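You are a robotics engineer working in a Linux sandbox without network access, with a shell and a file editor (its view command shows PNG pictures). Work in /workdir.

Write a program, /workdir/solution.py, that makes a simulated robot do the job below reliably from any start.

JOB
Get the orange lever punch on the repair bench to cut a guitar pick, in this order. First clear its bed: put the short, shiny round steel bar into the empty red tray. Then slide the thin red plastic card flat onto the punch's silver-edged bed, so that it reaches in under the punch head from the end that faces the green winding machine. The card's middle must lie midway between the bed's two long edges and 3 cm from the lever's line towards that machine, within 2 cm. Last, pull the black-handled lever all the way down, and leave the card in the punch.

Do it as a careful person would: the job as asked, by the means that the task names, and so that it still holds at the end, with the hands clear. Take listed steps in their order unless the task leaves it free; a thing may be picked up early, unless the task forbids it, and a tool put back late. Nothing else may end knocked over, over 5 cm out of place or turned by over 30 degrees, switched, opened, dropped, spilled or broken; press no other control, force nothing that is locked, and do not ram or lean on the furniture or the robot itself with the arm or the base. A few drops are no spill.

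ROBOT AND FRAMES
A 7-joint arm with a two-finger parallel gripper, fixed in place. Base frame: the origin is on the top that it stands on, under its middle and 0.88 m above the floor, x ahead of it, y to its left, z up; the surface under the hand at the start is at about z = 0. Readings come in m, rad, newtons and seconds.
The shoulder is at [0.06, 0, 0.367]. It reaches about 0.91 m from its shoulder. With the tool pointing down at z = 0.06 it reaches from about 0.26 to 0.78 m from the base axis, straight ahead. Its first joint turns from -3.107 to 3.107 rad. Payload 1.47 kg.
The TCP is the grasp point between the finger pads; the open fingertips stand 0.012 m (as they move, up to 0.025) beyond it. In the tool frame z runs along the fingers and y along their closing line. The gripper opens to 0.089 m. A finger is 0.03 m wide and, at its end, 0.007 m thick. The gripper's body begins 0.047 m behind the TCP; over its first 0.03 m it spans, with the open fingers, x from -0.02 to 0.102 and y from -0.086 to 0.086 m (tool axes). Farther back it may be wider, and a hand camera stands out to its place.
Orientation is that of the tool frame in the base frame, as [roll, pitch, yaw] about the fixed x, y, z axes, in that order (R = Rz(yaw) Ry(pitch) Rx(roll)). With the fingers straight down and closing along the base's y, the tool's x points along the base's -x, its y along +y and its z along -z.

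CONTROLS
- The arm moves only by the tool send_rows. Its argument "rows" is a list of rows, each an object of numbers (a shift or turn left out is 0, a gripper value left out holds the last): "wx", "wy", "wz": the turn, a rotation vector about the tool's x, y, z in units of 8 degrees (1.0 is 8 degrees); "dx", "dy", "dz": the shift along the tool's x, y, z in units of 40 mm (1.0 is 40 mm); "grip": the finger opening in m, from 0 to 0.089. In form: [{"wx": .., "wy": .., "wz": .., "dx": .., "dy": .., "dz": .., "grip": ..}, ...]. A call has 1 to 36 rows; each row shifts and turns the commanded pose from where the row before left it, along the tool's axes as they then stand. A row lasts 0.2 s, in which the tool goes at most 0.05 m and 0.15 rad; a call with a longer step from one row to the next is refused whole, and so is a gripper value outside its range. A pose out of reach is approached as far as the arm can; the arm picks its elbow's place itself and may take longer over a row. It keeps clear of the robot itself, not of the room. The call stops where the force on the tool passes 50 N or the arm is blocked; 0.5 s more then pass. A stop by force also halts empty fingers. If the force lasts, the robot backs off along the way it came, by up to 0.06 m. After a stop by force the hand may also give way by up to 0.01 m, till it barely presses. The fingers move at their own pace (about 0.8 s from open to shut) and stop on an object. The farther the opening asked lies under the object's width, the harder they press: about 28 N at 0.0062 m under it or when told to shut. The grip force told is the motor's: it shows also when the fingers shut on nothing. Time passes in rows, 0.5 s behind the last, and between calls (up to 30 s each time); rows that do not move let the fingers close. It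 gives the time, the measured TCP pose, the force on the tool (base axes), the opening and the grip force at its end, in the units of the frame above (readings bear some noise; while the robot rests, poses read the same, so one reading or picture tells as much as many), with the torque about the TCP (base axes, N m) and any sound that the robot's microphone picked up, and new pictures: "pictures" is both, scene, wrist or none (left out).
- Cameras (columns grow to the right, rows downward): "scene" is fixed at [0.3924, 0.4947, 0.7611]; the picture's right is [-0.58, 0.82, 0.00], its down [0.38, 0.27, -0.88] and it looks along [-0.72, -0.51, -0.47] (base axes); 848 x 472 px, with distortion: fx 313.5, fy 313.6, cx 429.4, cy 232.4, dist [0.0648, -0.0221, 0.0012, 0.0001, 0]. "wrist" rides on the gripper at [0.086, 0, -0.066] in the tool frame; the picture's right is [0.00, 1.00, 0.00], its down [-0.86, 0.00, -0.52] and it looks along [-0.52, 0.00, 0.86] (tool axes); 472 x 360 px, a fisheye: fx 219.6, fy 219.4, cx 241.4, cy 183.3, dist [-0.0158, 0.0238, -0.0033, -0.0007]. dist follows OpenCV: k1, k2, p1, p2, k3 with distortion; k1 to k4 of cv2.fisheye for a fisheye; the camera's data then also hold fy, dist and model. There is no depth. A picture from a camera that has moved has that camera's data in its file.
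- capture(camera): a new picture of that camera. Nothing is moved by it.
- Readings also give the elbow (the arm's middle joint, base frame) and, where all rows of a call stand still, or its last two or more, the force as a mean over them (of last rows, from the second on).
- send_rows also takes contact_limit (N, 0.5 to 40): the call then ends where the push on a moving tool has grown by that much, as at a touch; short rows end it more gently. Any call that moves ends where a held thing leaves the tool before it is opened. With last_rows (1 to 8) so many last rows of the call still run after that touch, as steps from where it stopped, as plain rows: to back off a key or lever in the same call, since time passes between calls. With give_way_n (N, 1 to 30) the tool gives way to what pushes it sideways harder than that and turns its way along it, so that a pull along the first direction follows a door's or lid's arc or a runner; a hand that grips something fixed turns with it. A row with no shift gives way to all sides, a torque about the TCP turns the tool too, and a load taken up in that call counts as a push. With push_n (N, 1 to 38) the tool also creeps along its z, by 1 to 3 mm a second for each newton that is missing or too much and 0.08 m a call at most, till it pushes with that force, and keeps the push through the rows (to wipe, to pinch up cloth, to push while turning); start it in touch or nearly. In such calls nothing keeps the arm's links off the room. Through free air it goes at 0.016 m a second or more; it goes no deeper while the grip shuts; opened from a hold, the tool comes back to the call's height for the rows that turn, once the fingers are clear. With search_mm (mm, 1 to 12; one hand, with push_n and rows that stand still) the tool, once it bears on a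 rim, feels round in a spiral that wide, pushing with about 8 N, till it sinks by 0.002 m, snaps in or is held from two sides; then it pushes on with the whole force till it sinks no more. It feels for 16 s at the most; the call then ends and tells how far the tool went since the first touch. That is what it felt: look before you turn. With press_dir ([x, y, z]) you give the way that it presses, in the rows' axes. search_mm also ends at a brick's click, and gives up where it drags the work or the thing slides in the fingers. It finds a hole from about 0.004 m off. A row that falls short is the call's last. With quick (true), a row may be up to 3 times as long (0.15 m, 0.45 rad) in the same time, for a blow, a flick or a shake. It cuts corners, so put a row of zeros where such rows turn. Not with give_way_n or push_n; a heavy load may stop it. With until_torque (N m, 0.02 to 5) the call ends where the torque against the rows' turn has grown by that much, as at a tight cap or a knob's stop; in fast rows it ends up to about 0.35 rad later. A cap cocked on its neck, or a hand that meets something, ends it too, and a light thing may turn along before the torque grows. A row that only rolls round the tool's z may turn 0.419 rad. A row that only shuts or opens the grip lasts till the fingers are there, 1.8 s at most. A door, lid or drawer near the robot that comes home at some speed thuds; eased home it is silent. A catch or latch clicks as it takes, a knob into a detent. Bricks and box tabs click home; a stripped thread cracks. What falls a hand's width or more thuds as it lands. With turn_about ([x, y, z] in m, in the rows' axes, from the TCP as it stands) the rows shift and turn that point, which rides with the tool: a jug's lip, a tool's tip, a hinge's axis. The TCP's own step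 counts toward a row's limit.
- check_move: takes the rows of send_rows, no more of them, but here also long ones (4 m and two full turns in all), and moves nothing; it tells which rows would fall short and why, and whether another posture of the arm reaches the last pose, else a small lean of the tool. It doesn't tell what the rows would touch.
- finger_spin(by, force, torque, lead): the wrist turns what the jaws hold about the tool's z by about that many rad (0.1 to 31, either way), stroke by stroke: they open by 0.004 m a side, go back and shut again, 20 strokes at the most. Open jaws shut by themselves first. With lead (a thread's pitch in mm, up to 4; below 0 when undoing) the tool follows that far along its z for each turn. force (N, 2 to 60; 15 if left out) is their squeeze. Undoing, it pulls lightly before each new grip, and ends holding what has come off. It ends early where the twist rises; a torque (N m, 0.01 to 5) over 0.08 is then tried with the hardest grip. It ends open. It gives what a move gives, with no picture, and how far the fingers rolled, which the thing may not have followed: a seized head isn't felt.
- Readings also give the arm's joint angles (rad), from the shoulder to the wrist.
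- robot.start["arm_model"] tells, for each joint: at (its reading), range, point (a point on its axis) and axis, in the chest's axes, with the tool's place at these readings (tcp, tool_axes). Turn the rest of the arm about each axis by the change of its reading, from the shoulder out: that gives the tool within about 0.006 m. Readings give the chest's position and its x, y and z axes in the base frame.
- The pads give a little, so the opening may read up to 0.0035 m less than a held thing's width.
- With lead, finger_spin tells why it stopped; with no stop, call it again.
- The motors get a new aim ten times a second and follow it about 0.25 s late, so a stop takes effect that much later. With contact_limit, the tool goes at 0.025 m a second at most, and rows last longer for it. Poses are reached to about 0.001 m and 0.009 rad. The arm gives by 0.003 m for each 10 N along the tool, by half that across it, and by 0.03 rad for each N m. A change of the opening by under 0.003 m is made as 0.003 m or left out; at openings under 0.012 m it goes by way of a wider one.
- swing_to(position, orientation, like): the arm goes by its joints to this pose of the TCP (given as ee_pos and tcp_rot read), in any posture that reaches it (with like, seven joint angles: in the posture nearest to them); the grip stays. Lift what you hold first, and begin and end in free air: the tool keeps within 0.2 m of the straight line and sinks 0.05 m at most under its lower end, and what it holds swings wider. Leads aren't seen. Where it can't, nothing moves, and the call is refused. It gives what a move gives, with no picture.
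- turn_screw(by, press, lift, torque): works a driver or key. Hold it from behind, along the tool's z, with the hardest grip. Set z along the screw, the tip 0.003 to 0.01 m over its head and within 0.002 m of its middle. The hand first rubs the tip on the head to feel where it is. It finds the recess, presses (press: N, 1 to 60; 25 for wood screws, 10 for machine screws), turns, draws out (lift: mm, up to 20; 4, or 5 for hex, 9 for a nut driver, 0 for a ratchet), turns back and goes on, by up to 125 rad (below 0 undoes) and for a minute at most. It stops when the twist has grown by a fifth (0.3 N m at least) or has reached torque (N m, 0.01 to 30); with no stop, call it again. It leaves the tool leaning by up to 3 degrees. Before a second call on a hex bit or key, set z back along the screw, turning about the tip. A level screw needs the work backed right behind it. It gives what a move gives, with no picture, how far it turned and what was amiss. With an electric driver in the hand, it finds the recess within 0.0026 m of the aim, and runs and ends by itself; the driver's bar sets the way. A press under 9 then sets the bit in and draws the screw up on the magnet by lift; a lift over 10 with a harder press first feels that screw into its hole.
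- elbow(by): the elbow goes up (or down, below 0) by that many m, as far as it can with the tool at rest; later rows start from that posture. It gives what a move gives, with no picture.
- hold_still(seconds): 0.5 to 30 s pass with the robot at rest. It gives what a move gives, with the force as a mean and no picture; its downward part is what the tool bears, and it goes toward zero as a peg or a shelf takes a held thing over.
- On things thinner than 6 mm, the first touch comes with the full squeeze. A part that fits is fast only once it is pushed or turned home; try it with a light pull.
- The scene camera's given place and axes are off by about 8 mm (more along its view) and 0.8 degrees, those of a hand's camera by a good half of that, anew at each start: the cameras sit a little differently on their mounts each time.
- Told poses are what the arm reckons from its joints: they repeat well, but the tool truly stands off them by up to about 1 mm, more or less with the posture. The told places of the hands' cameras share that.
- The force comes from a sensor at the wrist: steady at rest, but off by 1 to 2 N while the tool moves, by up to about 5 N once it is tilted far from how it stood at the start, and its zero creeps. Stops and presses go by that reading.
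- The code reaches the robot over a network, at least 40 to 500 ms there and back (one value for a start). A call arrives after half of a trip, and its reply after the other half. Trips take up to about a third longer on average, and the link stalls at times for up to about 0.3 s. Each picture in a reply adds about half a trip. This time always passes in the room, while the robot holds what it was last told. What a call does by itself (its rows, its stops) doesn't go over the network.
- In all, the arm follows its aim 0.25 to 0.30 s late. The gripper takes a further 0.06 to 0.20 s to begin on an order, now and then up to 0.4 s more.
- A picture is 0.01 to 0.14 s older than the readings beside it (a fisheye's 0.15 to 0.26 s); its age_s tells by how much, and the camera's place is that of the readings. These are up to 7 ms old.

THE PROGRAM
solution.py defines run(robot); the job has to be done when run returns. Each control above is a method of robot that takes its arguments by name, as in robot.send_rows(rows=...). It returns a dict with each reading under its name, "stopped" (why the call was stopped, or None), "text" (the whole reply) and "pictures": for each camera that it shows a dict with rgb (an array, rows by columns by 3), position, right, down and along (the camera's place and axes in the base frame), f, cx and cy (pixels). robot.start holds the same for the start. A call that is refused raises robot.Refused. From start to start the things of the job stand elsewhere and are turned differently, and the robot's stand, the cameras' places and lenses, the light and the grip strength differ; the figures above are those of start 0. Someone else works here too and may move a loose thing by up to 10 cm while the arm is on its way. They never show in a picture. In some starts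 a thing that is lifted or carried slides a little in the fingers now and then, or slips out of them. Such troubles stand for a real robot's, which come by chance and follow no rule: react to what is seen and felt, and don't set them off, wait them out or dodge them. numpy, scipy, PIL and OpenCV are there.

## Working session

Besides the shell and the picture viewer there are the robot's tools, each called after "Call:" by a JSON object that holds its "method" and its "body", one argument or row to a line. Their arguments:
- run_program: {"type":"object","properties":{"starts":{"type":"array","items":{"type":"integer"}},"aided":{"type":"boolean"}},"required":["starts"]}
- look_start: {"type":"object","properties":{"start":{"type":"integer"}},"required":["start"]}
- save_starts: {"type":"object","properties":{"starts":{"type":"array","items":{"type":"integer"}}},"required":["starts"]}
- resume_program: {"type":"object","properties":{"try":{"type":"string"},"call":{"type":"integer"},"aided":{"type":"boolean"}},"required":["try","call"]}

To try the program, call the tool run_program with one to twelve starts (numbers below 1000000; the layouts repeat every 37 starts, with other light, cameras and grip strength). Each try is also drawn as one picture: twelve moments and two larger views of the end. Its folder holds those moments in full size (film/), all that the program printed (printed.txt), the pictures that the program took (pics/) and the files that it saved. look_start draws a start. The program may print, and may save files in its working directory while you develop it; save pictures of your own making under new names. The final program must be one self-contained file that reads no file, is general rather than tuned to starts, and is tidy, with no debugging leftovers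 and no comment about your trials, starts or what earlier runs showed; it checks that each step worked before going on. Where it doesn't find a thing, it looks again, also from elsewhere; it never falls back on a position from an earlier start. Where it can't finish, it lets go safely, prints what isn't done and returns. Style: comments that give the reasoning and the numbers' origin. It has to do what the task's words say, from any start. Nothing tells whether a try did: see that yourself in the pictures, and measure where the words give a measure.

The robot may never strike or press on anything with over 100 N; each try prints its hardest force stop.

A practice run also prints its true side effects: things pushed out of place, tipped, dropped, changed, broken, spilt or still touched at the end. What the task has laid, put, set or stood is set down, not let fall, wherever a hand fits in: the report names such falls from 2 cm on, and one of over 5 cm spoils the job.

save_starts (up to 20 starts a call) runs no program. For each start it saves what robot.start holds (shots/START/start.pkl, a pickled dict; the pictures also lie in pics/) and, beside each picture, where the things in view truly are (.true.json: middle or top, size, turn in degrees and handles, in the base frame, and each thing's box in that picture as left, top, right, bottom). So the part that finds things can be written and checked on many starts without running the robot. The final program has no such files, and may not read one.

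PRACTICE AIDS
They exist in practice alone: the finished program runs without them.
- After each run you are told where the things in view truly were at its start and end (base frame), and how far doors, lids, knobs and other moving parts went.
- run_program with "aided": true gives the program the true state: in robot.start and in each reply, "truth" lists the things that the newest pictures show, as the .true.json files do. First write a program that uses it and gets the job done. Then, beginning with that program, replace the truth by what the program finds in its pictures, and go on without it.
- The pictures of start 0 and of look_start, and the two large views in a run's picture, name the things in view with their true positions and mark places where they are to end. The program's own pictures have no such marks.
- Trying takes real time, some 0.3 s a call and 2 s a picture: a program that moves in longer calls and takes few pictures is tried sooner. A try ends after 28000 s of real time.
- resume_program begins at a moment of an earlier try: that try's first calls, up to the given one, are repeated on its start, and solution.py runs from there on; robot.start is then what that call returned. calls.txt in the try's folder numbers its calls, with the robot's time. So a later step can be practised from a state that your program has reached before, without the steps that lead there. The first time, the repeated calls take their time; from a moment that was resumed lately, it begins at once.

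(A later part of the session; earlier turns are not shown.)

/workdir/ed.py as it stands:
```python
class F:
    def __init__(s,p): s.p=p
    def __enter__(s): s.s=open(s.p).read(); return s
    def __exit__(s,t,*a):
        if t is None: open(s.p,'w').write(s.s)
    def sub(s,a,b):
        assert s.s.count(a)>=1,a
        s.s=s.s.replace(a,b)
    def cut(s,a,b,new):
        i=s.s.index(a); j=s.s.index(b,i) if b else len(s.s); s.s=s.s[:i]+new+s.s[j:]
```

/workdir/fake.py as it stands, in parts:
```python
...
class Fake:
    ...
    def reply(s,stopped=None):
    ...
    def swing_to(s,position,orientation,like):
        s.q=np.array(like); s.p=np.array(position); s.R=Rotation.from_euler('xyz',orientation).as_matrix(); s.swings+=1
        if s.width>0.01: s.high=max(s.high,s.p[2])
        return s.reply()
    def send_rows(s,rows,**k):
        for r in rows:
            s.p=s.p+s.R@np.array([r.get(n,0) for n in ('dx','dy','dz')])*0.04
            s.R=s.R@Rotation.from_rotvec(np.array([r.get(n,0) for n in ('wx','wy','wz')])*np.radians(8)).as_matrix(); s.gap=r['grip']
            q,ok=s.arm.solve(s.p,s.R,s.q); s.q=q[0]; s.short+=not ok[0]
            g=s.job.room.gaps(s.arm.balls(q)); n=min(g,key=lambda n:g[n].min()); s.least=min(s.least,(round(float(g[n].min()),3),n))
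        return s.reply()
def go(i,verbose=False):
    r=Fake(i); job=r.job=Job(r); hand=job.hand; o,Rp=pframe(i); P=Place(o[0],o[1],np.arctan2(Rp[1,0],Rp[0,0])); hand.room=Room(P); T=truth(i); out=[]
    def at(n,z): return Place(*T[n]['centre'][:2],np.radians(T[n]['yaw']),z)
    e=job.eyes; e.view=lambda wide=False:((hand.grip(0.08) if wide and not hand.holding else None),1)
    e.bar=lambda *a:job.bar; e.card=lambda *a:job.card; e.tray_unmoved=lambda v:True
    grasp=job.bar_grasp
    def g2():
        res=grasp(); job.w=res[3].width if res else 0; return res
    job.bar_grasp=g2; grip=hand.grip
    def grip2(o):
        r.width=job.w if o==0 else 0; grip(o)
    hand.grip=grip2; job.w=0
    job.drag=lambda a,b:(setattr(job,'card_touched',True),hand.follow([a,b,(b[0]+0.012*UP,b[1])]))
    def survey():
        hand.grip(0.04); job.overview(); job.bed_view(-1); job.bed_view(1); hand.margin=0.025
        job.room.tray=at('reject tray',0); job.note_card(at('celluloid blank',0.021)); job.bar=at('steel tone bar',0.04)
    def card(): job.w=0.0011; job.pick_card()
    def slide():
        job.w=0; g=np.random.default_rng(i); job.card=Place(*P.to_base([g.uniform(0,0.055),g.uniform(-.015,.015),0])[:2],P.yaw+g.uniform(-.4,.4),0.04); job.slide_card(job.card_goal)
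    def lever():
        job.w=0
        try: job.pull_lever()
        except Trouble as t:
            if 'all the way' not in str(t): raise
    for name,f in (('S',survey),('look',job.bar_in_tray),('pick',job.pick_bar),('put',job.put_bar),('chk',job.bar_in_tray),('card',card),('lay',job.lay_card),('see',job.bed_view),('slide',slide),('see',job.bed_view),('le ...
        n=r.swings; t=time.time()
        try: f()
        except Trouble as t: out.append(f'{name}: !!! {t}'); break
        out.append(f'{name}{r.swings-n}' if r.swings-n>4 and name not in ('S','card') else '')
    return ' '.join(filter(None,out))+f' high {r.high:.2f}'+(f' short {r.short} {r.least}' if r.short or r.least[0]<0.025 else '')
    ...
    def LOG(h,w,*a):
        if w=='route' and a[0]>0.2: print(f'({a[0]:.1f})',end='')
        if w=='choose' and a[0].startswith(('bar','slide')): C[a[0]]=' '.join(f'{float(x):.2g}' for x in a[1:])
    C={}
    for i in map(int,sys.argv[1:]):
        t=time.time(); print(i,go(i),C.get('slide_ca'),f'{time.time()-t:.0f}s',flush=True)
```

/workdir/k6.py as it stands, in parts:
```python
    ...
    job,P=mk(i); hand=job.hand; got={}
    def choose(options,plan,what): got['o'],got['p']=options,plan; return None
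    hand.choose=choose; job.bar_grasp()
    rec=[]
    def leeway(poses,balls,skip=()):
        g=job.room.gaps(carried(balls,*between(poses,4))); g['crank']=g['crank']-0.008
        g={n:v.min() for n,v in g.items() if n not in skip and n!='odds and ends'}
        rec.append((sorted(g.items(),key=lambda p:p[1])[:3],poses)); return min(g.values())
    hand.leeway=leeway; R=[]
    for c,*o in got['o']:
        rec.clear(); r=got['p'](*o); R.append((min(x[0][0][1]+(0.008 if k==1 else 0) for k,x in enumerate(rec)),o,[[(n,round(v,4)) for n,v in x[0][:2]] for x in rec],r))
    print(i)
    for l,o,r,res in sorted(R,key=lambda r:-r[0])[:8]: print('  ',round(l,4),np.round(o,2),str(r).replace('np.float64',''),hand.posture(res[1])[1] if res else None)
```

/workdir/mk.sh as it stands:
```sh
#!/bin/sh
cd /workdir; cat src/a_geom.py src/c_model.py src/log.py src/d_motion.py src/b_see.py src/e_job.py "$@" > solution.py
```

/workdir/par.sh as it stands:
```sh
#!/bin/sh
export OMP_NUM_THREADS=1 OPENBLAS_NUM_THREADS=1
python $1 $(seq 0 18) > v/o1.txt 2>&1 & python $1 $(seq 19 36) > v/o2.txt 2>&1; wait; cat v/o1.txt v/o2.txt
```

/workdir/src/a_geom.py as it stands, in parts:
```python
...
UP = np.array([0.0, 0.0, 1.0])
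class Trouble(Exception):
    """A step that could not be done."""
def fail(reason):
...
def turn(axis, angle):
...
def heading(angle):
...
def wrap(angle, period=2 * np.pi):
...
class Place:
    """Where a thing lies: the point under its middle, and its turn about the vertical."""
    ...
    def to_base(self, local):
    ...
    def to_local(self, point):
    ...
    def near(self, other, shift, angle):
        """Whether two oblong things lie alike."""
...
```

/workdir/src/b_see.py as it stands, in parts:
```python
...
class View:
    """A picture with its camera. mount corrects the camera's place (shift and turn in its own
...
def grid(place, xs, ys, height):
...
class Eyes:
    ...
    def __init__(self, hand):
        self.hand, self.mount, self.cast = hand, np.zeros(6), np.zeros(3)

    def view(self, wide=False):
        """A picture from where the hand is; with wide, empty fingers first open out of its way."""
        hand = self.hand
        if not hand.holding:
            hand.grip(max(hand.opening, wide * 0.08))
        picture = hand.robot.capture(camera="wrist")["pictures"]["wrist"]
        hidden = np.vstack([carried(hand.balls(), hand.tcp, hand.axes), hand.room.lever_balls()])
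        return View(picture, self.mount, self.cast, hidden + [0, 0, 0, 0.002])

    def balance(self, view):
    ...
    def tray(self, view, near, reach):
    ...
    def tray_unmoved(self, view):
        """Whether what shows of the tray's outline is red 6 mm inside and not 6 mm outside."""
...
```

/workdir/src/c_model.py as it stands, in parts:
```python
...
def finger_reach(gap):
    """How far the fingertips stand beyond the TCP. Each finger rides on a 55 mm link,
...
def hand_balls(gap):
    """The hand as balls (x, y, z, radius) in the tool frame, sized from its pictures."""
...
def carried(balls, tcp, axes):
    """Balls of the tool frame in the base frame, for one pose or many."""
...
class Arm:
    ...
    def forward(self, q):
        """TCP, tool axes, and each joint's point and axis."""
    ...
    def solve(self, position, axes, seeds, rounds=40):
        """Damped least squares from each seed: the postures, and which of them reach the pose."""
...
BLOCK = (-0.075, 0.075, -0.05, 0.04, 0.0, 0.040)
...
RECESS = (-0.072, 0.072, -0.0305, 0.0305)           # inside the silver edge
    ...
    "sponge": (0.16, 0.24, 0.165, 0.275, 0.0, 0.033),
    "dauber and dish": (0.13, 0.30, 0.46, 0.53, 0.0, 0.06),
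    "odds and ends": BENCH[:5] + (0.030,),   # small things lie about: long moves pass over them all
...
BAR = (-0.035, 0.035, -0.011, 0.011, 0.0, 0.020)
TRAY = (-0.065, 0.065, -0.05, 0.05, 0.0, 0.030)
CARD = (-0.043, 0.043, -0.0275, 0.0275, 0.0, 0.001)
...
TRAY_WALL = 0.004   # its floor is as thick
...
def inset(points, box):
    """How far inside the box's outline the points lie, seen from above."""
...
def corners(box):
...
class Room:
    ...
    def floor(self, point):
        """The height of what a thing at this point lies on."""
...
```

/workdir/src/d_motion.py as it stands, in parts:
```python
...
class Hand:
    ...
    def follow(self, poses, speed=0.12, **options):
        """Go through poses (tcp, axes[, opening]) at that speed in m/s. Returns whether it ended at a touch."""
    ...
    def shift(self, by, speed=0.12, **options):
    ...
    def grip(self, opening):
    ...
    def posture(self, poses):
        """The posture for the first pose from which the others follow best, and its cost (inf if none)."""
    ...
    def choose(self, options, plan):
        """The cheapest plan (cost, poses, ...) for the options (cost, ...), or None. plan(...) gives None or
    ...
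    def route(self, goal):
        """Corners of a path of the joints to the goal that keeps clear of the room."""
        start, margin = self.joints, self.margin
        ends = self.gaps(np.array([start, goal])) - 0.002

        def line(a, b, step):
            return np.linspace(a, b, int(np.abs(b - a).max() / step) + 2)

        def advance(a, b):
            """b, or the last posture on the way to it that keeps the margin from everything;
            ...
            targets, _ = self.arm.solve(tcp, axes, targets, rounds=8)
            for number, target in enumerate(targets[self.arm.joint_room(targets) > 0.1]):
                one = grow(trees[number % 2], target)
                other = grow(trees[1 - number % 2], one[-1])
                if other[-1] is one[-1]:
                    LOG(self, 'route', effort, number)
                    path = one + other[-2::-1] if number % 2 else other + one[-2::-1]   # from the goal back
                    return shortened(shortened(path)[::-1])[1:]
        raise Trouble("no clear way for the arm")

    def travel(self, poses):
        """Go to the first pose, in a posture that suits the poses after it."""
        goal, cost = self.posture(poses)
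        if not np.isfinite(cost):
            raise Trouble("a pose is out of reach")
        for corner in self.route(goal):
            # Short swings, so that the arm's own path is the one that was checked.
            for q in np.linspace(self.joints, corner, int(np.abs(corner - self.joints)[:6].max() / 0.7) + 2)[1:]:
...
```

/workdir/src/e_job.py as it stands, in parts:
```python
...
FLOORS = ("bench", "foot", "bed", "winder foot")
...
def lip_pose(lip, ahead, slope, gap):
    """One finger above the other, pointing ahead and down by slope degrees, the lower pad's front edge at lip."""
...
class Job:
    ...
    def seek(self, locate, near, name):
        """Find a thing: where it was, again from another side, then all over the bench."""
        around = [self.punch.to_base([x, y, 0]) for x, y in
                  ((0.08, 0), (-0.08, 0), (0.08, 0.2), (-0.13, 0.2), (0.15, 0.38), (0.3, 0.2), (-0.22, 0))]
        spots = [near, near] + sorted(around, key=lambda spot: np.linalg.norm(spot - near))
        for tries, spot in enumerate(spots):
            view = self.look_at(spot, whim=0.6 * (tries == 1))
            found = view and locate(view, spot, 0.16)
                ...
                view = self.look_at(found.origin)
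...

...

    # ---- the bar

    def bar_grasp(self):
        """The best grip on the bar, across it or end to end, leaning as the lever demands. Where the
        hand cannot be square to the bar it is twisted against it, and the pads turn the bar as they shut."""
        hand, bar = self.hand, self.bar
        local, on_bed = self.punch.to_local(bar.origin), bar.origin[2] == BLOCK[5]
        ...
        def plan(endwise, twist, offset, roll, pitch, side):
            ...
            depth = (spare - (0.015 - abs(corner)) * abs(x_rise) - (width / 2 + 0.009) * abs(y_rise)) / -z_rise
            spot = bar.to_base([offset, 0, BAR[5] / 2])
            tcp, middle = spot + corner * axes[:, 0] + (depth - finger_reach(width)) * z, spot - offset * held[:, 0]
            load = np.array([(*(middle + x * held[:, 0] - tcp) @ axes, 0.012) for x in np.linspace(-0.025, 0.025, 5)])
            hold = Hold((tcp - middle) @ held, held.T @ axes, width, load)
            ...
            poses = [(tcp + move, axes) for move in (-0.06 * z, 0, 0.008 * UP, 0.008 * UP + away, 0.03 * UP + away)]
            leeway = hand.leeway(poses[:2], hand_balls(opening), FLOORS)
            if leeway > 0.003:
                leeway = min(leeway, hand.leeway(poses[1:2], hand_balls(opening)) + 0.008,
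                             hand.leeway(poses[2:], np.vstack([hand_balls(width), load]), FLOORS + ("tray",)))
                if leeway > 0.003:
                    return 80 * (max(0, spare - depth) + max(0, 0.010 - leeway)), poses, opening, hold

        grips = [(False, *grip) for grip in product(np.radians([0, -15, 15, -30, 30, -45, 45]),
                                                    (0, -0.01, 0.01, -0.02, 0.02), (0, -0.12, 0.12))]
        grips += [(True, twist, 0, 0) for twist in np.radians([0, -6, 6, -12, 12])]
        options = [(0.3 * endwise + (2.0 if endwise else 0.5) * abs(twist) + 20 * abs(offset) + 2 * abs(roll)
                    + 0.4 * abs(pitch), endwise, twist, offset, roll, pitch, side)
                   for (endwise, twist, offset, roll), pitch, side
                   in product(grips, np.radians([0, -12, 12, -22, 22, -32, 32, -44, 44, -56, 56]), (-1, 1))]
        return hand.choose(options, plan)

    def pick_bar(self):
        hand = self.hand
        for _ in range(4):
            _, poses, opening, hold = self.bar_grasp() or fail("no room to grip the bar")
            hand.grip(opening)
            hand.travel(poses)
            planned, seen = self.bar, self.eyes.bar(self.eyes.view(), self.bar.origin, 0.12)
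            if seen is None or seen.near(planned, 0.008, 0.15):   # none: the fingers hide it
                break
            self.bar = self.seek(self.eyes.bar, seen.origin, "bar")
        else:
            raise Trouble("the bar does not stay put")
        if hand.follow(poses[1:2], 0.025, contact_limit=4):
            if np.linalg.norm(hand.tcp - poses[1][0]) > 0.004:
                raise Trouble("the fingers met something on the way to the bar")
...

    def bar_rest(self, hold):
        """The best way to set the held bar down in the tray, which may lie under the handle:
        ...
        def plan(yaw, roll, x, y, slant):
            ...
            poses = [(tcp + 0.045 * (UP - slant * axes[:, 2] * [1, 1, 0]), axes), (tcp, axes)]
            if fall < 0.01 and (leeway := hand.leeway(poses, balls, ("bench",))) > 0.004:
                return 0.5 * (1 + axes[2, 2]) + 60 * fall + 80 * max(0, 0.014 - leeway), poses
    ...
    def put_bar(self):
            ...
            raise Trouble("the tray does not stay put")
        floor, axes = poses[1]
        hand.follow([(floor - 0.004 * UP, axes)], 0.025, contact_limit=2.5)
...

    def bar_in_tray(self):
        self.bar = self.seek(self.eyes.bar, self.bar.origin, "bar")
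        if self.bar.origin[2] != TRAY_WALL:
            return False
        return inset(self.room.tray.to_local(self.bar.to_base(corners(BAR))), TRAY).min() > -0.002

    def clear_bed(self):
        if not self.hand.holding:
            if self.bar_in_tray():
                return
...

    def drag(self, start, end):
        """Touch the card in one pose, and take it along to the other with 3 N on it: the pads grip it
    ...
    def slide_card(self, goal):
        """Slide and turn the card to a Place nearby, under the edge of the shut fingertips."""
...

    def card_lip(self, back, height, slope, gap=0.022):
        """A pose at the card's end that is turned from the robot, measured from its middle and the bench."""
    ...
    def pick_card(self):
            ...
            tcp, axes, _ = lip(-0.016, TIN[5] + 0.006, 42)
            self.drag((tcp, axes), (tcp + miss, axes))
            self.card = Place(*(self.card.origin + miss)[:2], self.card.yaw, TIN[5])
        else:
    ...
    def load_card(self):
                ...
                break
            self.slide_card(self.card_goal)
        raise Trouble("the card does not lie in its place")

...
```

```bash
cd /workdir && cp -r src src_bak1 && cat > /tmp/e2.py <<'EOF'
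import sys; sys.path.insert(0,'/workdir')
from ed import F
with F('src/c_model.py') as f:
    f.sub('''    "dauber and dish"''','''    "tuner": (0.39, 0.53, 0.135, 0.245, 0.0, 0.045),
    "dauber and dish"''')
with F('src/d_motion.py') as f:
    f.sub('''"""Corners of a path of the joints to the goal that keeps clear of the room."""''','''"""Corners of a path of the joints to the goal that keeps clear of the room, or None."""''')
    f.sub('''        raise Trouble("no clear way for the arm")

    def travel(self, poses):
        """Go to the first pose, in a posture that suits the poses after it."""
        goal, cost = self.posture(poses)
        if not np.isfinite(cost):
            raise Trouble("a pose is out of reach")
        for corner in self.route(goal):
''','''        return None

    def travel(self, poses):
        """Go to the first pose, in a posture that suits the poses after it. A held thing takes the
        shortest and lowest of several ways."""
        def length_and_height(route):
            tcps = self.arm.forward(np.vstack([np.linspace(a, b, 8) for a, b in zip([self.joints] + route, route)]))[0]
            return np.linalg.norm(np.diff(tcps, axis=0), axis=1).sum() + 2 * tcps[:, 2].max()

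        goal, cost = self.posture(poses)
        if not np.isfinite(cost):
            raise Trouble("a pose is out of reach")
        routes = [route for _ in range(5 if self.holding else 1) if (route := self.route(goal))]
        for corner in min(routes or fail("no clear way for the arm"), key=length_and_height):
''')
with F('src/e_job.py') as f:
    f.cut('''    def drag(self, start, end):''','''    def card_lip(''','')
    f.sub('''    # ---- the bar

''','''    # ---- sliding things

    def drag(self, start, end, push):
        """Touch a thing in one pose, and take it along to the other with that many newtons on it:
        the pads grip it better than what it lies on does."""
        hand = self.hand
        hand.follow([(start[0] + 0.008 * UP, start[1])], 0.06)
        reading = max(1.0, push + hand.force[2])   # the sensor's zero changes with the hand's tilt
        if not hand.shift(-0.016 * UP, 0.015, contact_limit=2):
            raise Trouble("the fingers found nothing to slide")
        rise = (hand.tcp[2] - start[0][2]) * UP
        hand.follow([hand.aim, hand.aim, (end[0] + rise, end[1])], 0.02,
                    push_n=reading, press_dir=(hand.axes.T @ -UP).tolist())
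        hand.shift(0.012 * UP, 0.06)

    def slide(self, place, goal, box, push):
        """Slide and turn a thing to a Place nearby, under one edge of the shut fingertips."""
        hand = self.hand
        goal = Place(*goal.origin[:2], place.yaw + wrap(goal.yaw - place.yaw, np.pi), place.origin[2])
        # A round thing is touched a little behind its top, so that the fingers cannot slip off in front.
        behind = -0.2 * box[5] * np.sign(place.to_local(goal.origin)[1])

        def plan(offset, yaw, slope, roll):
            axes = lip_pose(0, heading(yaw), slope, 0)[1] @ turn(UP, roll)
            edge = axes @ [*(-np.sign(axes[2, :2].round(2)) * [0.015, 0.007]), finger_reach(0)]   # the lowest
            start, end = ((at.to_base([offset, behind, box[5]] - edge), at.axes @ axes) for at in (place, goal))
            poses = [(start[0] - 0.03 * start[1][:, 2] + 0.008 * UP, start[1]), start, end,
                     (end[0] + 0.012 * UP, end[1])]
            if (leeway := hand.leeway(poses, hand_balls(0), FLOORS)) > 0.003:
                leeway = min(leeway, hand.leeway(poses[1:3], hand_balls(0)) + 0.008)
                if leeway > 0.003:
                    return 80 * max(0, 0.012 - leeway), poses

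        # The long edge steers a thing best.
        options = [(20 * abs(offset) + 0.2 * abs(np.sin(yaw)) + 0.01 * abs(slope - 60) + 0.5 * abs(np.sin(roll)),
                    offset, yaw, slope, roll)
                   for offset, yaw, slope, roll in product(np.arange(-2, 3) * box[1] / 3, np.radians(np.arange(0, 360, 30)),
                                                           (35, 45, 60, 75), np.radians([0, 90, 180, 270]))]
        _, poses = hand.choose(options, plan) or fail("no room to slide it")
        hand.grip(0)
        hand.travel(poses)
        self.drag(*poses[1:3], push)

    # ---- the bar

''')
    f.cut('''    def bar_grasp(self):''','''        hand, bar = self.hand, self.bar''','''    def bar_grasp(self):
        """The best grip on the bar, across it or end to end, leaning as the lever demands. A grip
        across it may be twisted against it: the pads turn the bar as they shut."""
''')
    f.sub('''            spot = bar.to_base([offset, 0, BAR[5] / 2])
            tcp, middle = spot + corner * axes[:, 0] + (depth - finger_reach(width)) * z, spot - offset * held[:, 0]
''','''            middle = bar.to_base([0, 0, BAR[5] / 2])
            spot = middle + offset * bar.axes[:, int(endwise)]
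            tcp, middle = spot + corner * axes[:, 0] + (depth - finger_reach(width)) * z, spot - offset * pads
''')
    f.cut('''        grips += [(True, twist''','''        return hand.choose(options, plan)

    def pick_bar''','''        grips += [(True, 0, offset, 0) for offset in (0, -0.004, 0.004, -0.008, 0.008)]
        options = [(0.3 * endwise + 0.5 * abs(twist) + (80 if endwise else 20) * abs(offset) + 2 * abs(roll)
                    + 0.4 * abs(pitch), endwise, twist, offset, roll, pitch, side)
                   for (endwise, twist, offset, roll), pitch, side
                   in product(grips, np.radians([0, -12, 12, -22, 22, -32, 32, -44, 44, -56, 56]), (-1, 1))]
''')
    f.cut('''    def pick_bar(self):''','''    def bar_rest(''','''    def free_bar(self):
        """Slide the bar to where the hand has more room round it."""
        room, bar = self.room, self.bar
        body = np.array([(x, 0, 0.016, 0.011) for x in np.linspace(-0.025, 0.025, 5)])
        above = np.array([(0, 0, 0.035, 0.03), (0, 0, 0.08, 0.06), (0, 0, 0.16, 0.07)])

        def gap(balls, points):
            gaps = room.gaps(carried(balls, points, bar.axes))
            return np.min([gap for name, gap in gaps.items() if name != "odds and ends"], 0)

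        steps = np.arange(-0.05, 0.051, 0.005)
        goals = grid(Place(*bar.origin[:2], self.punch.yaw), steps, steps, bar.origin[2]).reshape(-1, 3)
        way = np.linalg.norm(goals - bar.origin, axis=1)
        allowed = (way > 0.008) & (gap(body, (goals + bar.origin) / 2) > -0.003) & (gap(body, goals) > -0.001)
        if bar.origin[2] == BLOCK[5]:   # well inside the bed's edges
            allowed &= (np.abs(self.punch.to_local(goals)[:, :2]) < [0.055, 0.008]).all(1)
        worth = np.minimum(gap(above, goals + 0.03 * UP), 0.0) + np.minimum(gap(body, goals), 0.005) - 0.2 * way
        goal = Place(*goals[np.argmax(np.where(allowed, worth, -np.inf))][:2], bar.yaw, bar.origin[2])
        if not allowed.any():
            raise Trouble("the bar is hemmed in")
        LOG(self.hand, 'free', self.punch.to_local(goal.origin))
        self.slide(bar, goal, BAR, 5)
        self.bar = self.seek(self.eyes.bar, goal.origin, "bar")

    def bar_moved(self):
        """A last look between the fingers, which may hide the bar."""
        seen = self.eyes.bar(self.eyes.view(), self.bar.origin, 0.12)
        return seen and not seen.near(self.bar, 0.009, 0.2)

    def shut_on_bar(self, width):
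        """Slowly, for the bar to turn, and at first no farther than gives the full squeeze: empty
        fingers would reach down as they shut."""
        hand, opening = self.hand, self.hand.opening
        gaps = np.linspace(opening, width - 0.0065, int((opening - width) / 0.007) + 2)
        hand.follow([(*hand.aim, gap) for gap in gaps[:-1]])
        for gap in (gaps[-1], 0):
            hand.grip(gap)
            if abs(hand.gap - width) > 0.004:
                hand.grip(opening)
                raise Trouble("the fingers missed the bar")

    def grip_deeper(self, hold):
        """Once the bar is square between the pads they fit inside the silver edge, and can take it
        again from right down on its floor: 9 mm under its middle instead of 5."""
        hand, (tcp, axes), gap = self.hand, self.hand.aim, hold.width + 0.005
        if self.bar.origin[2] == BLOCK[5]:
            tips = self.punch.to_local(tcp + [(x, y, finger_reach(gap)) for x in (-0.015, 0.015)
                                              for y in (-gap / 2 - 0.007, gap / 2 + 0.007)] @ axes.T)[:, :2]
            limit = np.array(RECESS[1::2]) - 0.002
            inside = tcp + self.punch.axes[:, :2] @ np.clip(0, -limit - tips.min(0), limit - tips.max(0))
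            leeway = hand.leeway([(inside + 0.004 * UP, axes), (inside - 0.004 * UP, axes)],
                                 np.vstack([hand_balls(gap), hold.balls]), FLOORS)
            LOG(hand, 'deeper', (inside - tcp) @ self.punch.axes, leeway)
            if leeway > 0.003 and np.linalg.norm(inside - tcp) > 0.001:
                hand.follow([(tcp + 0.004 * UP, axes), (inside + 0.004 * UP, axes)], 0.04)
        hand.grip(gap)
        hand.shift(-0.012 * UP, 0.01, contact_limit=2)
        hand.shift(0.0007 * UP)
        self.shut_on_bar(hold.width)
        sunk = (tcp[2] - hand.tcp[2]) * UP
        LOG(hand, 'sunk', sunk[2])
        return hold._replace(tcp=hold.tcp - sunk, balls=hold.balls + [*(sunk @ axes), 0])

    def pick_bar(self):
        hand, freed = self.hand, False
        for _ in range(6):
            grasp = self.bar_grasp()
            if not grasp or (grasp[0] > 1.7 and not freed):   # a cramped or shallow grip costs that much
                freed = True
                self.free_bar()
                continue
            _, poses, opening, hold = grasp
            hand.grip(opening)
            hand.travel(poses)
            if not self.bar_moved():
                if hand.follow(poses[1:2], 0.025, contact_limit=4):
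                    if np.linalg.norm(hand.tcp - poses[1][0]) > 0.004:
                        raise Trouble("the fingers met something on the way to the bar")
                    hand.shift(0.001 * UP)
                if not self.bar_moved():
                    break
                hand.follow(poses[:1], 0.06)
            self.bar = self.seek(self.eyes.bar, self.bar.origin, "bar")
        else:
            raise Trouble("the bar cannot be got at")
        self.shut_on_bar(hold.width)
        self.hold = self.grip_deeper(hold) if hold.width < BAR[1] else hold
        hand.load = self.hold.balls
        hand.follow([(hand.aim[0] + 0.008 * UP, hand.aim[1])] + poses[3:], 0.06)

''')
    f.cut('''        for _ in range(4):
            _, poses = self.bar_rest''','''        floor, axes = poses[1]''','''        for _ in range(4):
            _, poses = self.bar_rest(self.hold) or fail("no room to set the bar into the tray")
            hand.travel(poses)
            if self.eyes.tray_unmoved(self.eyes.view()):
                break
            planned, room.tray = room.tray, self.seek(self.eyes.tray, room.tray.origin, "tray")
            if room.tray.near(planned, 0.006, 0.1):
                hand.travel(poses)
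                break
        else:
            raise Trouble("the tray does not stay put")
''')
    f.cut('''    def bar_in_tray(self):''','''    def clear_bed(''','''    def bar_in_tray(self):
        room = self.room
        self.bar = self.seek(self.eyes.bar, self.bar.origin, "bar")
        if self.bar.origin[2] == TRAY_WALL and not self.eyes.tray_unmoved(self.eyes.last):
            room.tray = self.seek(self.eyes.tray, room.tray.origin, "tray")
            self.bar.origin[2] = room.floor(self.bar.origin)
        return inset(room.tray.to_local(self.bar.to_base(corners(BAR))), TRAY).min() > -0.002

''')
    f.sub("            self.drag((tcp, axes), (tcp + miss, axes))\n","            self.drag((tcp, axes), (tcp + miss, axes), 3)\n            self.card_touched = True\n")
    f.sub("            self.slide_card(self.card_goal)\n","            self.slide(self.card, self.card_goal, CARD, 3)\n")
    f.sub('''((0.08, 0), (-0.08, 0), (0.08, 0.2), (-0.13, 0.2), (0.15, 0.38), (0.3, 0.2), (-0.22, 0))]''',
          '''((0.08, 0), (-0.08, 0), (0.08, 0.2), (-0.13, 0.2), (0.15, 0.38), (0.3, 0.2), (-0.22, 0),
                   (0.17, -0.07), (0.35, 0.4))]''')
with F('src/b_see.py') as f:
    f.sub('''        self.hand, self.mount, self.cast = hand, np.zeros(6), np.zeros(3)
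''','''        self.hand, self.mount, self.cast, self.last = hand, np.zeros(6), np.zeros(3), None
''')
    f.sub('''        return View(picture, self.mount, self.cast, hidden + [0, 0, 0, 0.002])
''','''        self.last = View(picture, self.mount, self.cast, hidden + [0, 0, 0, 0.002])
        return self.last
''')
with F('fake.py') as f:
    f.sub("job.drag=lambda a,b:(setattr(job,'card_touched',True),hand.follow([a,b,(b[0]+0.012*UP,b[1])]))","""job.drag=lambda a,b,p:hand.follow([a,b,(b[0]+0.012*UP,b[1])])
    slide0=job.slide
    def slide2(place,goal,box,push):
        job.w=0; slide0(place,goal,box,push)
        if box is BAR: job.bar=goal; out.append('FREED')
    job.slide=slide2""")
    f.sub("job.slide_card(job.card_goal)","job.slide(job.card,job.card_goal,CARD,3)")
    f.sub("r.width=job.w if o==0 else 0;","r.width=job.w if o<job.w-0.005 or o==0 else 0;")
    f.sub("C.get('slide_ca')","C.get('bar_gras'),'|',C.get('deeper'),C.get('free','')")
    f.sub("        if w=='choose'","        if w in ('deeper','free'): C[w]=' '.join(str(np.round(x,3)) for x in a)\n        if w=='choose'")
    f.sub("        t=time.time(); print(i,","        C.clear(); t=time.time(); print(i,")
    f.sub("def send_rows(s,rows,**k):\n","def send_rows(s,rows,**k):\n        if k.get('contact_limit')==2 and len(rows)==7: rows=rows[:5]\n")
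EOF
python /tmp/e2.py && ./mk.sh && ./par.sh fake.py
```

```text
(0.4)(0.4)(0.4)0  high 0.13 1.1 0 -0.52 0.01 0 0.21 -1 | [ 0.    -0.017  0.   ] 0.003  15s
(0.3)(0.4)(0.3)(0.3)1 put8 chk5 high 0.14 1.4 1 0 -0.004 0 0.21 -1 | None  25s
(0.3)(0.5)(0.5)2  high 0.10 1.3 1 0 0 0 0.38 -1 | None  18s
(0.6)(0.7)(0.4)(0.4)(0.3)(0.4)3 lay5 high 0.15 1.4 0 0.79 0.02 0 0.21 -1 | [-0.     0.019  0.   ] 0.013  28s
(0.3)(0.3)(0.4)4 lay5 high 0.13 0.75 0 0.26 0.02 0 0 -1 | [0. 0. 0.] 0.008  17s
(0.3)(0.3)(0.3)(0.3)5 put7 high 0.13 short 0 (0.022, 'handle') 0.74 0 0.26 0.02 0 0 -1 | [-0.     0.003  0.   ] 0.007  21s
(0.5)(0.5)(0.4)(0.6)(0.3)(0.5)(0.4)6 FREED high 0.13 1.1 0 0.79 -0.01 0 -0.21 1 | [-0.003  0.006  0.   ] 0.013 [ 0.053 -0.003  0.04 ] 30s
(0.4)(0.4)(0.3)(0.4)(0.3)7 put5 high 0.12 0.63 1 0 0 0 0 1 | None  18s
(0.3)(0.3)(0.4)8 lay5 high 0.15 0.78 1 0 0 0 -0.21 1 | None  17s
(0.5)(0.7)(0.4)(0.3)(0.4)(0.4)9 lay5 high 0.13 1.3 0 -0.79 0.02 0 0.21 -1 | [0. 0. 0.] 0.01  27s
(0.3)(0.3)(0.4)10 lay5 high 0.11 0.78 1 0 0 0 -0.21 1 | None  17s
11 put: !!! no room to set the bar into the tray high 0.00 0.84 0 0.79 -0.02 0 0 1 | [0. 0. 0.] 0.007  4s
(0.3)(0.4)(0.3)(0.3)12 put5 high 0.16 0.79 1 0 0 0 0 1 | None  19s
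(0.4)(0.3)(0.4)13  high 0.14 0.77 0 -0.79 0 0 0.21 -1 | [0. 0. 0.] 0.01  18s
(0.4)(0.5)(0.3)(0.4)(0.3)14 put6 high 0.10 0.78 1 0 0 0 -0.21 1 | None  19s
(0.5)(0.4)(0.3)(0.3)15  high 0.13 0.73 1 0 0 0 -0.21 1 | None  14s
(0.4)(0.4)16  high 0.14 0.78 1 0 0 0 -0.21 1 | None  13s
(0.4)(0.3)(0.5)(0.3)(0.4)17  high 0.11 0.79 1 0 0 0 0 1 | None  15s
(0.4)(0.3)(0.4)(0.3)18  high 0.11 0.78 1 0 0 0 -0.21 1 | None  20s
(0.6)(0.5)(0.6)(0.4)(0.3)(0.3)(0.3)19 FREED high 0.15 0.85 0 0.79 0 0 -0.21 1 | [0. 0. 0.] 0.015 [ 0.054 -0.003  0.04 ] 27s
(0.3)(0.4)(0.5)(0.3)(0.5)(0.4)(0.5)(0.5)(0.4)20  high 0.11 1.2 0 -0.79 0.01 0 0.21 -1 | [0.    0.005 0.   ] 0.012  29s
(0.4)(0.3)(0.3)(0.3)(0.3)(0.4)(0.3)(0.3)(0.3)(0.4)21 FREED pick5 high 0.18 0.71 0 0.79 -0.01 0 0 1 | [-0.007  0.007  0.   ] 0.005 [ 0.053 -0.005  0.04 ] 29s
(0.4)(0.3)(0.5)22 put5 lay5 high 0.12 0.37 0 0.26 0.01 0 0 -1 | [0.    0.015 0.   ] 0.008  16s
(0.4)(0.3)(0.4)(0.3)23 put8 chk5 high 0.12 0.64 1 0 0 0 0.21 -1 | None  26s
(0.3)(0.3)(0.3)24 put5 lay5 high 0.10 0.78 1 0 0 0 -0.21 1 | None  16s
(0.4)(0.3)(0.5)(0.4)(0.4)25 lay5 high 0.14 0.83 0 -0.79 0 0 0.21 -1 | [0.    0.018 0.   ] 0.015  21s
(0.3)(0.4)(0.3)(0.4)26 lay5 high 0.15 0.78 1 0 0 0 -0.21 1 | None  19s
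(0.3)(0.5)(0.3)27 put5 chk5 high 0.15 0.78 1 0 0 0 -0.21 1 | None  25s
(0.4)(0.5)(0.4)28 lay5 high 0.14 0.78 1 0 0 0 -0.21 1 | None  19s
(0.3)(0.5)(0.4)(0.4)29  high 0.10 1.2 0 -0.79 0.01 0 0.21 -1 | [ 0.   -0.01  0.  ] 0.005  19s
(0.3)(0.4)(0.5)(0.5)30 put5 lay5 high 0.14 0.49 0 -0.26 0.01 0 0 -1 | [0.    0.012 0.   ] 0.007  15s
(0.4)(0.5)(0.4)31 lay5 high 0.10 0.78 1 0 0 0 -0.21 1 | None  17s
(0.3)(0.3)(0.3)(0.4)32  high 0.16 0.78 1 0 0 0 -0.21 1 | None  17s
(0.4)(0.6)(0.7)(0.4)(0.3)(0.4)33 lay5 high 0.16 0.98 0 0.79 0.01 0 0.21 -1 | [0.   0.02 0.  ] 0.017  23s
(0.9)(0.5)(0.4)(0.5)(0.4)(0.4)(0.3)34 chk6 high 0.09 0.79 1 0 0 0 0 1 | None  31s
35 put: !!! no room to set the bar into the tray high 0.00 0.11 0 0 0 0 0 1 | [ 0.    -0.001  0.   ] 0.006  2s
(0.5)(0.3)(0.4)(0.3)36  high 0.12 0.73 0 -0.79 0 0 -0.21 1 | [ 0.    -0.009  0.   ] 0.01  19s
```

```bash
cd /workdir && cat > /tmp/e3.py <<'EOF'
import sys; sys.path.insert(0,'/workdir')
from ed import F
with F('src/d_motion.py') as f:
    f.sub("range(5 if self.holding","range(4 if self.holding")
with F('src/e_job.py') as f:
    f.sub('''        """The best grip on the bar, across it or end to end, leaning as the lever demands. A grip
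        across it may be twisted against it: the pads turn the bar as they shut."""
        hand, bar = self.hand, self.bar
''','''        """The best grip on the bar, across it or end to end, leaning as the lever demands both here and
        at the tray. A grip across it may be twisted against it: the pads turn the bar as they shut."""
        hand, bar, rests = self.hand, self.bar, {}
''')
    f.cut('''            leeway = hand.leeway(poses[:2], hand_balls(opening), FLOORS)''','''        grips = [(False''','''            leeway = hand.leeway(poses[:2], hand_balls(opening), FLOORS)
            if leeway > 0.003:
                leeway = min(leeway, hand.leeway(poses[1:2], hand_balls(opening)) + 0.008,
                             hand.leeway(poses[2:], np.vstack([hand_balls(width), load]), FLOORS + ("tray",)))
            if leeway > 0.003:
                kind = endwise, pitch * side   # grips that lean alike are about as easy to set down
                if kind not in rests:
                    rests[kind] = (self.bar_rest(hold) or [10.0])[0]
                cramped = max(0, spare - depth) + max(0, 0.010 - leeway)
                return 80 * cramped + 0.3 * rests[kind], poses, opening, hold, cramped > 0.005 or abs(roll) > 0

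''')
    f.sub('''            if not grasp or (grasp[0] > 1.7 and not freed):   # a cramped or shallow grip costs that much
''','''            _, poses, opening, hold, poor = grasp or (None,) * 5
            if not grasp or (poor and not freed):
''')
    f.sub('''            _, poses, opening, hold = grasp
''','')
    f.sub("if fall < 0.01 and","if fall < 0.014 and")
with F('fake.py') as f:
    f.sub("        if k.get('contact_limit')==2 and len(rows)==7: rows=rows[:5]\n","        sink=k.get('contact_limit')==2 and len(rows)==7\n")
    f.sub("            q,ok=s.arm.solve(s.p,s.R,s.q)","            if sink: s.p[2]+=max(0,s.job.bar.origin[2]-(carried(hand_balls(s.gap),s.p,s.R)@[0,0,1,-1]).min())\n            q,ok=s.arm.solve(s.p,s.R,s.q)")
    f.sub("        return s.reply()\ndef go","        return s.reply('as much as was asked' if sink else None)\ndef go")
    f.sub("C.get('deeper'),","C.get('bar_rest'),'|',C.get('deeper'),")
    f.sub("a[0]>0.2","a[0]>0.6")
EOF
python /tmp/e3.py && ./mk.sh && ./par.sh fake.py
```

```text
Still running in the background as job /tmp/bash_jobs.1000/1a156609b58b (pid 5074).
```

```bash
cat /tmp/bash_jobs.1000/1a156609b58b/stdout | sed 's/  */ /g'
```

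```text
0 high 0.11 1.3 0 -0.52 0.01 0 0.56 -1 | 0.66 1.6 0 0 0 0 | [ 0. -0.015 0. ] 0.009 30s
1 FREED pick6 lay5 high 0.10 1.5 0 -0.79 0.01 0 0.56 -1 | 1.1 3.1 0 0 0 0 | [0. 0. 0.] 0.021 [ 0.051 -0.006 0.04 ] 59s
2 FREED pick5 put7 high 0.15 1.3 1 0 0 0 0.21 -1 | 1.6 3.1 0 0 0 0 | None [0.053 0.005 0.04 ] 50s
3 FREED pick5 high 0.13 1.1 0 0.79 0 0 0 -1 | 1.2 0.79 0 0 0 0 | [-0.001 -0. 0. ] 0.008 [ 0.054 -0.006 0.04 ] 40s
4 high 0.14 0.8 0 0.26 0.02 0 0 -1 | 0.52 0 0 0 0 0 | [0. 0. 0.] 0.008 25s
5 FREED pick5 put6 chk5 high 0.11 short 0 (0.007, 'handle') 1.1 0 0.26 0 0 0 -1 | 3.7 0.52 0 0 0 0 | [0. 0. 0.] 0.007 [ 0.052 -0.006 0.04 ] 41s
6 FREED lay5 high 0.14 1.2 0 0.79 -0.01 0 -0.21 1 | 0.71 1.3 0 0.018 0 0 | [-0.003 0.006 0. ] 0.013 [ 0.053 -0.003 0.04 ] 48s
7 high 0.14 1.2 1 0 0 0 -0.21 1 | 1.4 3.7 0 0 0 1 | None 28s
8 high 0.15 1.1 1 0 0 0 -0.21 1 | 1.2 3.1 -0.4 0 0 0 | None 37s
9 high 0.13 1.4 0 -0.79 0.02 0 0.21 -1 | 0.53 3.1 0 0 0 0 | [0. 0. 0.] 0.01 29s
10 high 0.11 0.99 1 0 0 0 -0.21 1 | 0.68 3.1 -0.2 0 0 0 | None 33s
11 lay5 high 0.11 1.4 0 0.79 -0.02 0 0 1 | 2.6 4.5 -0.4 0 0 1 | [0. 0. 0.] 0.007 42s
12 high 0.16 1.1 1 0 0 0 -0.21 1 | 1.1 0.26 -0.2 0 0 0 | None 27s
13 high 0.14 0.88 0 -0.79 0 0 0.21 -1 | 0.93 2.4 0 -0.018 0 0 | [0. 0. 0.] 0.01 24s
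14 lay5 high 0.15 1.4 1 0 0 0 -0.21 1 | 2 3.1 -0.4 0 0 1 | None 41s
15 put5 lay5 high 0.14 1 1 0 0 0 -0.21 1 | 0.89 0 0 0 0.018 0 | None 25s
16 high 0.14 1 1 0 0 0 -0.21 1 | 0.74 0 0 0 -0.018 0 | None 20s
17 lay5 high 0.12 1 1 0 0 0 -0.21 1 | 0.72 0 -0.2 0 0 0 | None 22s
18 high 0.11 1.3 1 0 0 0 -0.21 1 | 1.8 0 -0.6 0 0 1 | None 38s
(0.6)19 FREED high 0.15 1 0 0.79 0 0 -0.21 1 | 1.1 2.4 0 0.018 0 0 | [0. 0. 0.] 0.015 [ 0.054 -0.003 0.04 ] 54s
20 FREED pick5 high 0.10 1 0 -0.52 0 0 0.38 -1 | 0.38 3.1 0 0 0 0 | [0. 0.007 0. ] 0.016 [ 0.052 -0.007 0.04 ] 44s
21 FREED pick5 high 0.13 1.4 0 0.79 0 0 -0.21 1 | 2.5 4.2 0 0 0 0 | [0. 0. 0.] 0.016 [ 0.053 -0.005 0.04 ] 45s
22 put5 high 0.12 0.81 0 0.26 0.01 0 0 -1 | 1.4 3.1 0 0 0 0 | [0. 0.015 0. ] 0.008 21s
23 put8 high 0.12 1.3 1 0 0 0 0.21 -1 | 2.3 2.9 0 0 0 1 | None 58s
24 high 0.10 1.3 1 0 0 0 -0.21 1 | 1.6 3.1 -0.4 0 0 1 | None 48s
25 high 0.14 0.89 0 -0.79 0 0 0.21 -1 | 0.29 0 0 0 0 0 | [0. 0.018 0. ] 0.015 31s
26 high 0.15 1.1 1 0 0 0 -0.21 1 | 1.1 3.1 -0.2 0 0 1 | None 40s
27 put5 high 0.15 1.4 1 0 0 0 -0.21 1 | 2.1 3.1 0 0 -0.018 1 | None 44s
28 lay5 high 0.15 1.3 1 0 0 0 -0.21 1 | 1.6 0 -0.6 0 0 1 | None 39s
29 high 0.09 1.6 0 -0.79 0.01 0 0.38 -1 | 0.97 0 0 0 0 0 | [ 0. -0.009 0. ] 0.008 26s
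30 put5 high 0.14 0.83 0 -0.26 0.01 0 0 -1 | 1.2 0 0 0 0 0 | [0. 0.012 0. ] 0.007 19s
31 high 0.10 1.2 1 0 0 0 -0.21 1 | 1.5 3.1 -0.4 0 0 1 | None 43s
32 high 0.16 0.94 1 0 0 0 -0.21 1 | 0.51 3.1 0 0 0 0 | None 25s
(0.6)33 lay5 high 0.16 1.4 0 0.79 0.01 0 0.21 -1 | 1.4 1.3 0 0 0 0 | [0. 0.02 0. ] 0.017 30s
34 put7 lay5 high 0.11 1.8 1 0 0 0 -0.21 1 | 3.4 6 -0.2 0 0 1 | None 49s
35 chk5 lay6 high 0.11 1.1 0 0 0 0 0 1 | 4 4.5 0.6 0.018 0 0 | [ 0. -0.001 0. ] 0.006 38s
36 high 0.12 0.94 0 -0.79 0 0 -0.21 1 | 1 2.4 0.2 0 0 0 | [ 0. -0.009 0. ] 0.01 25s
```

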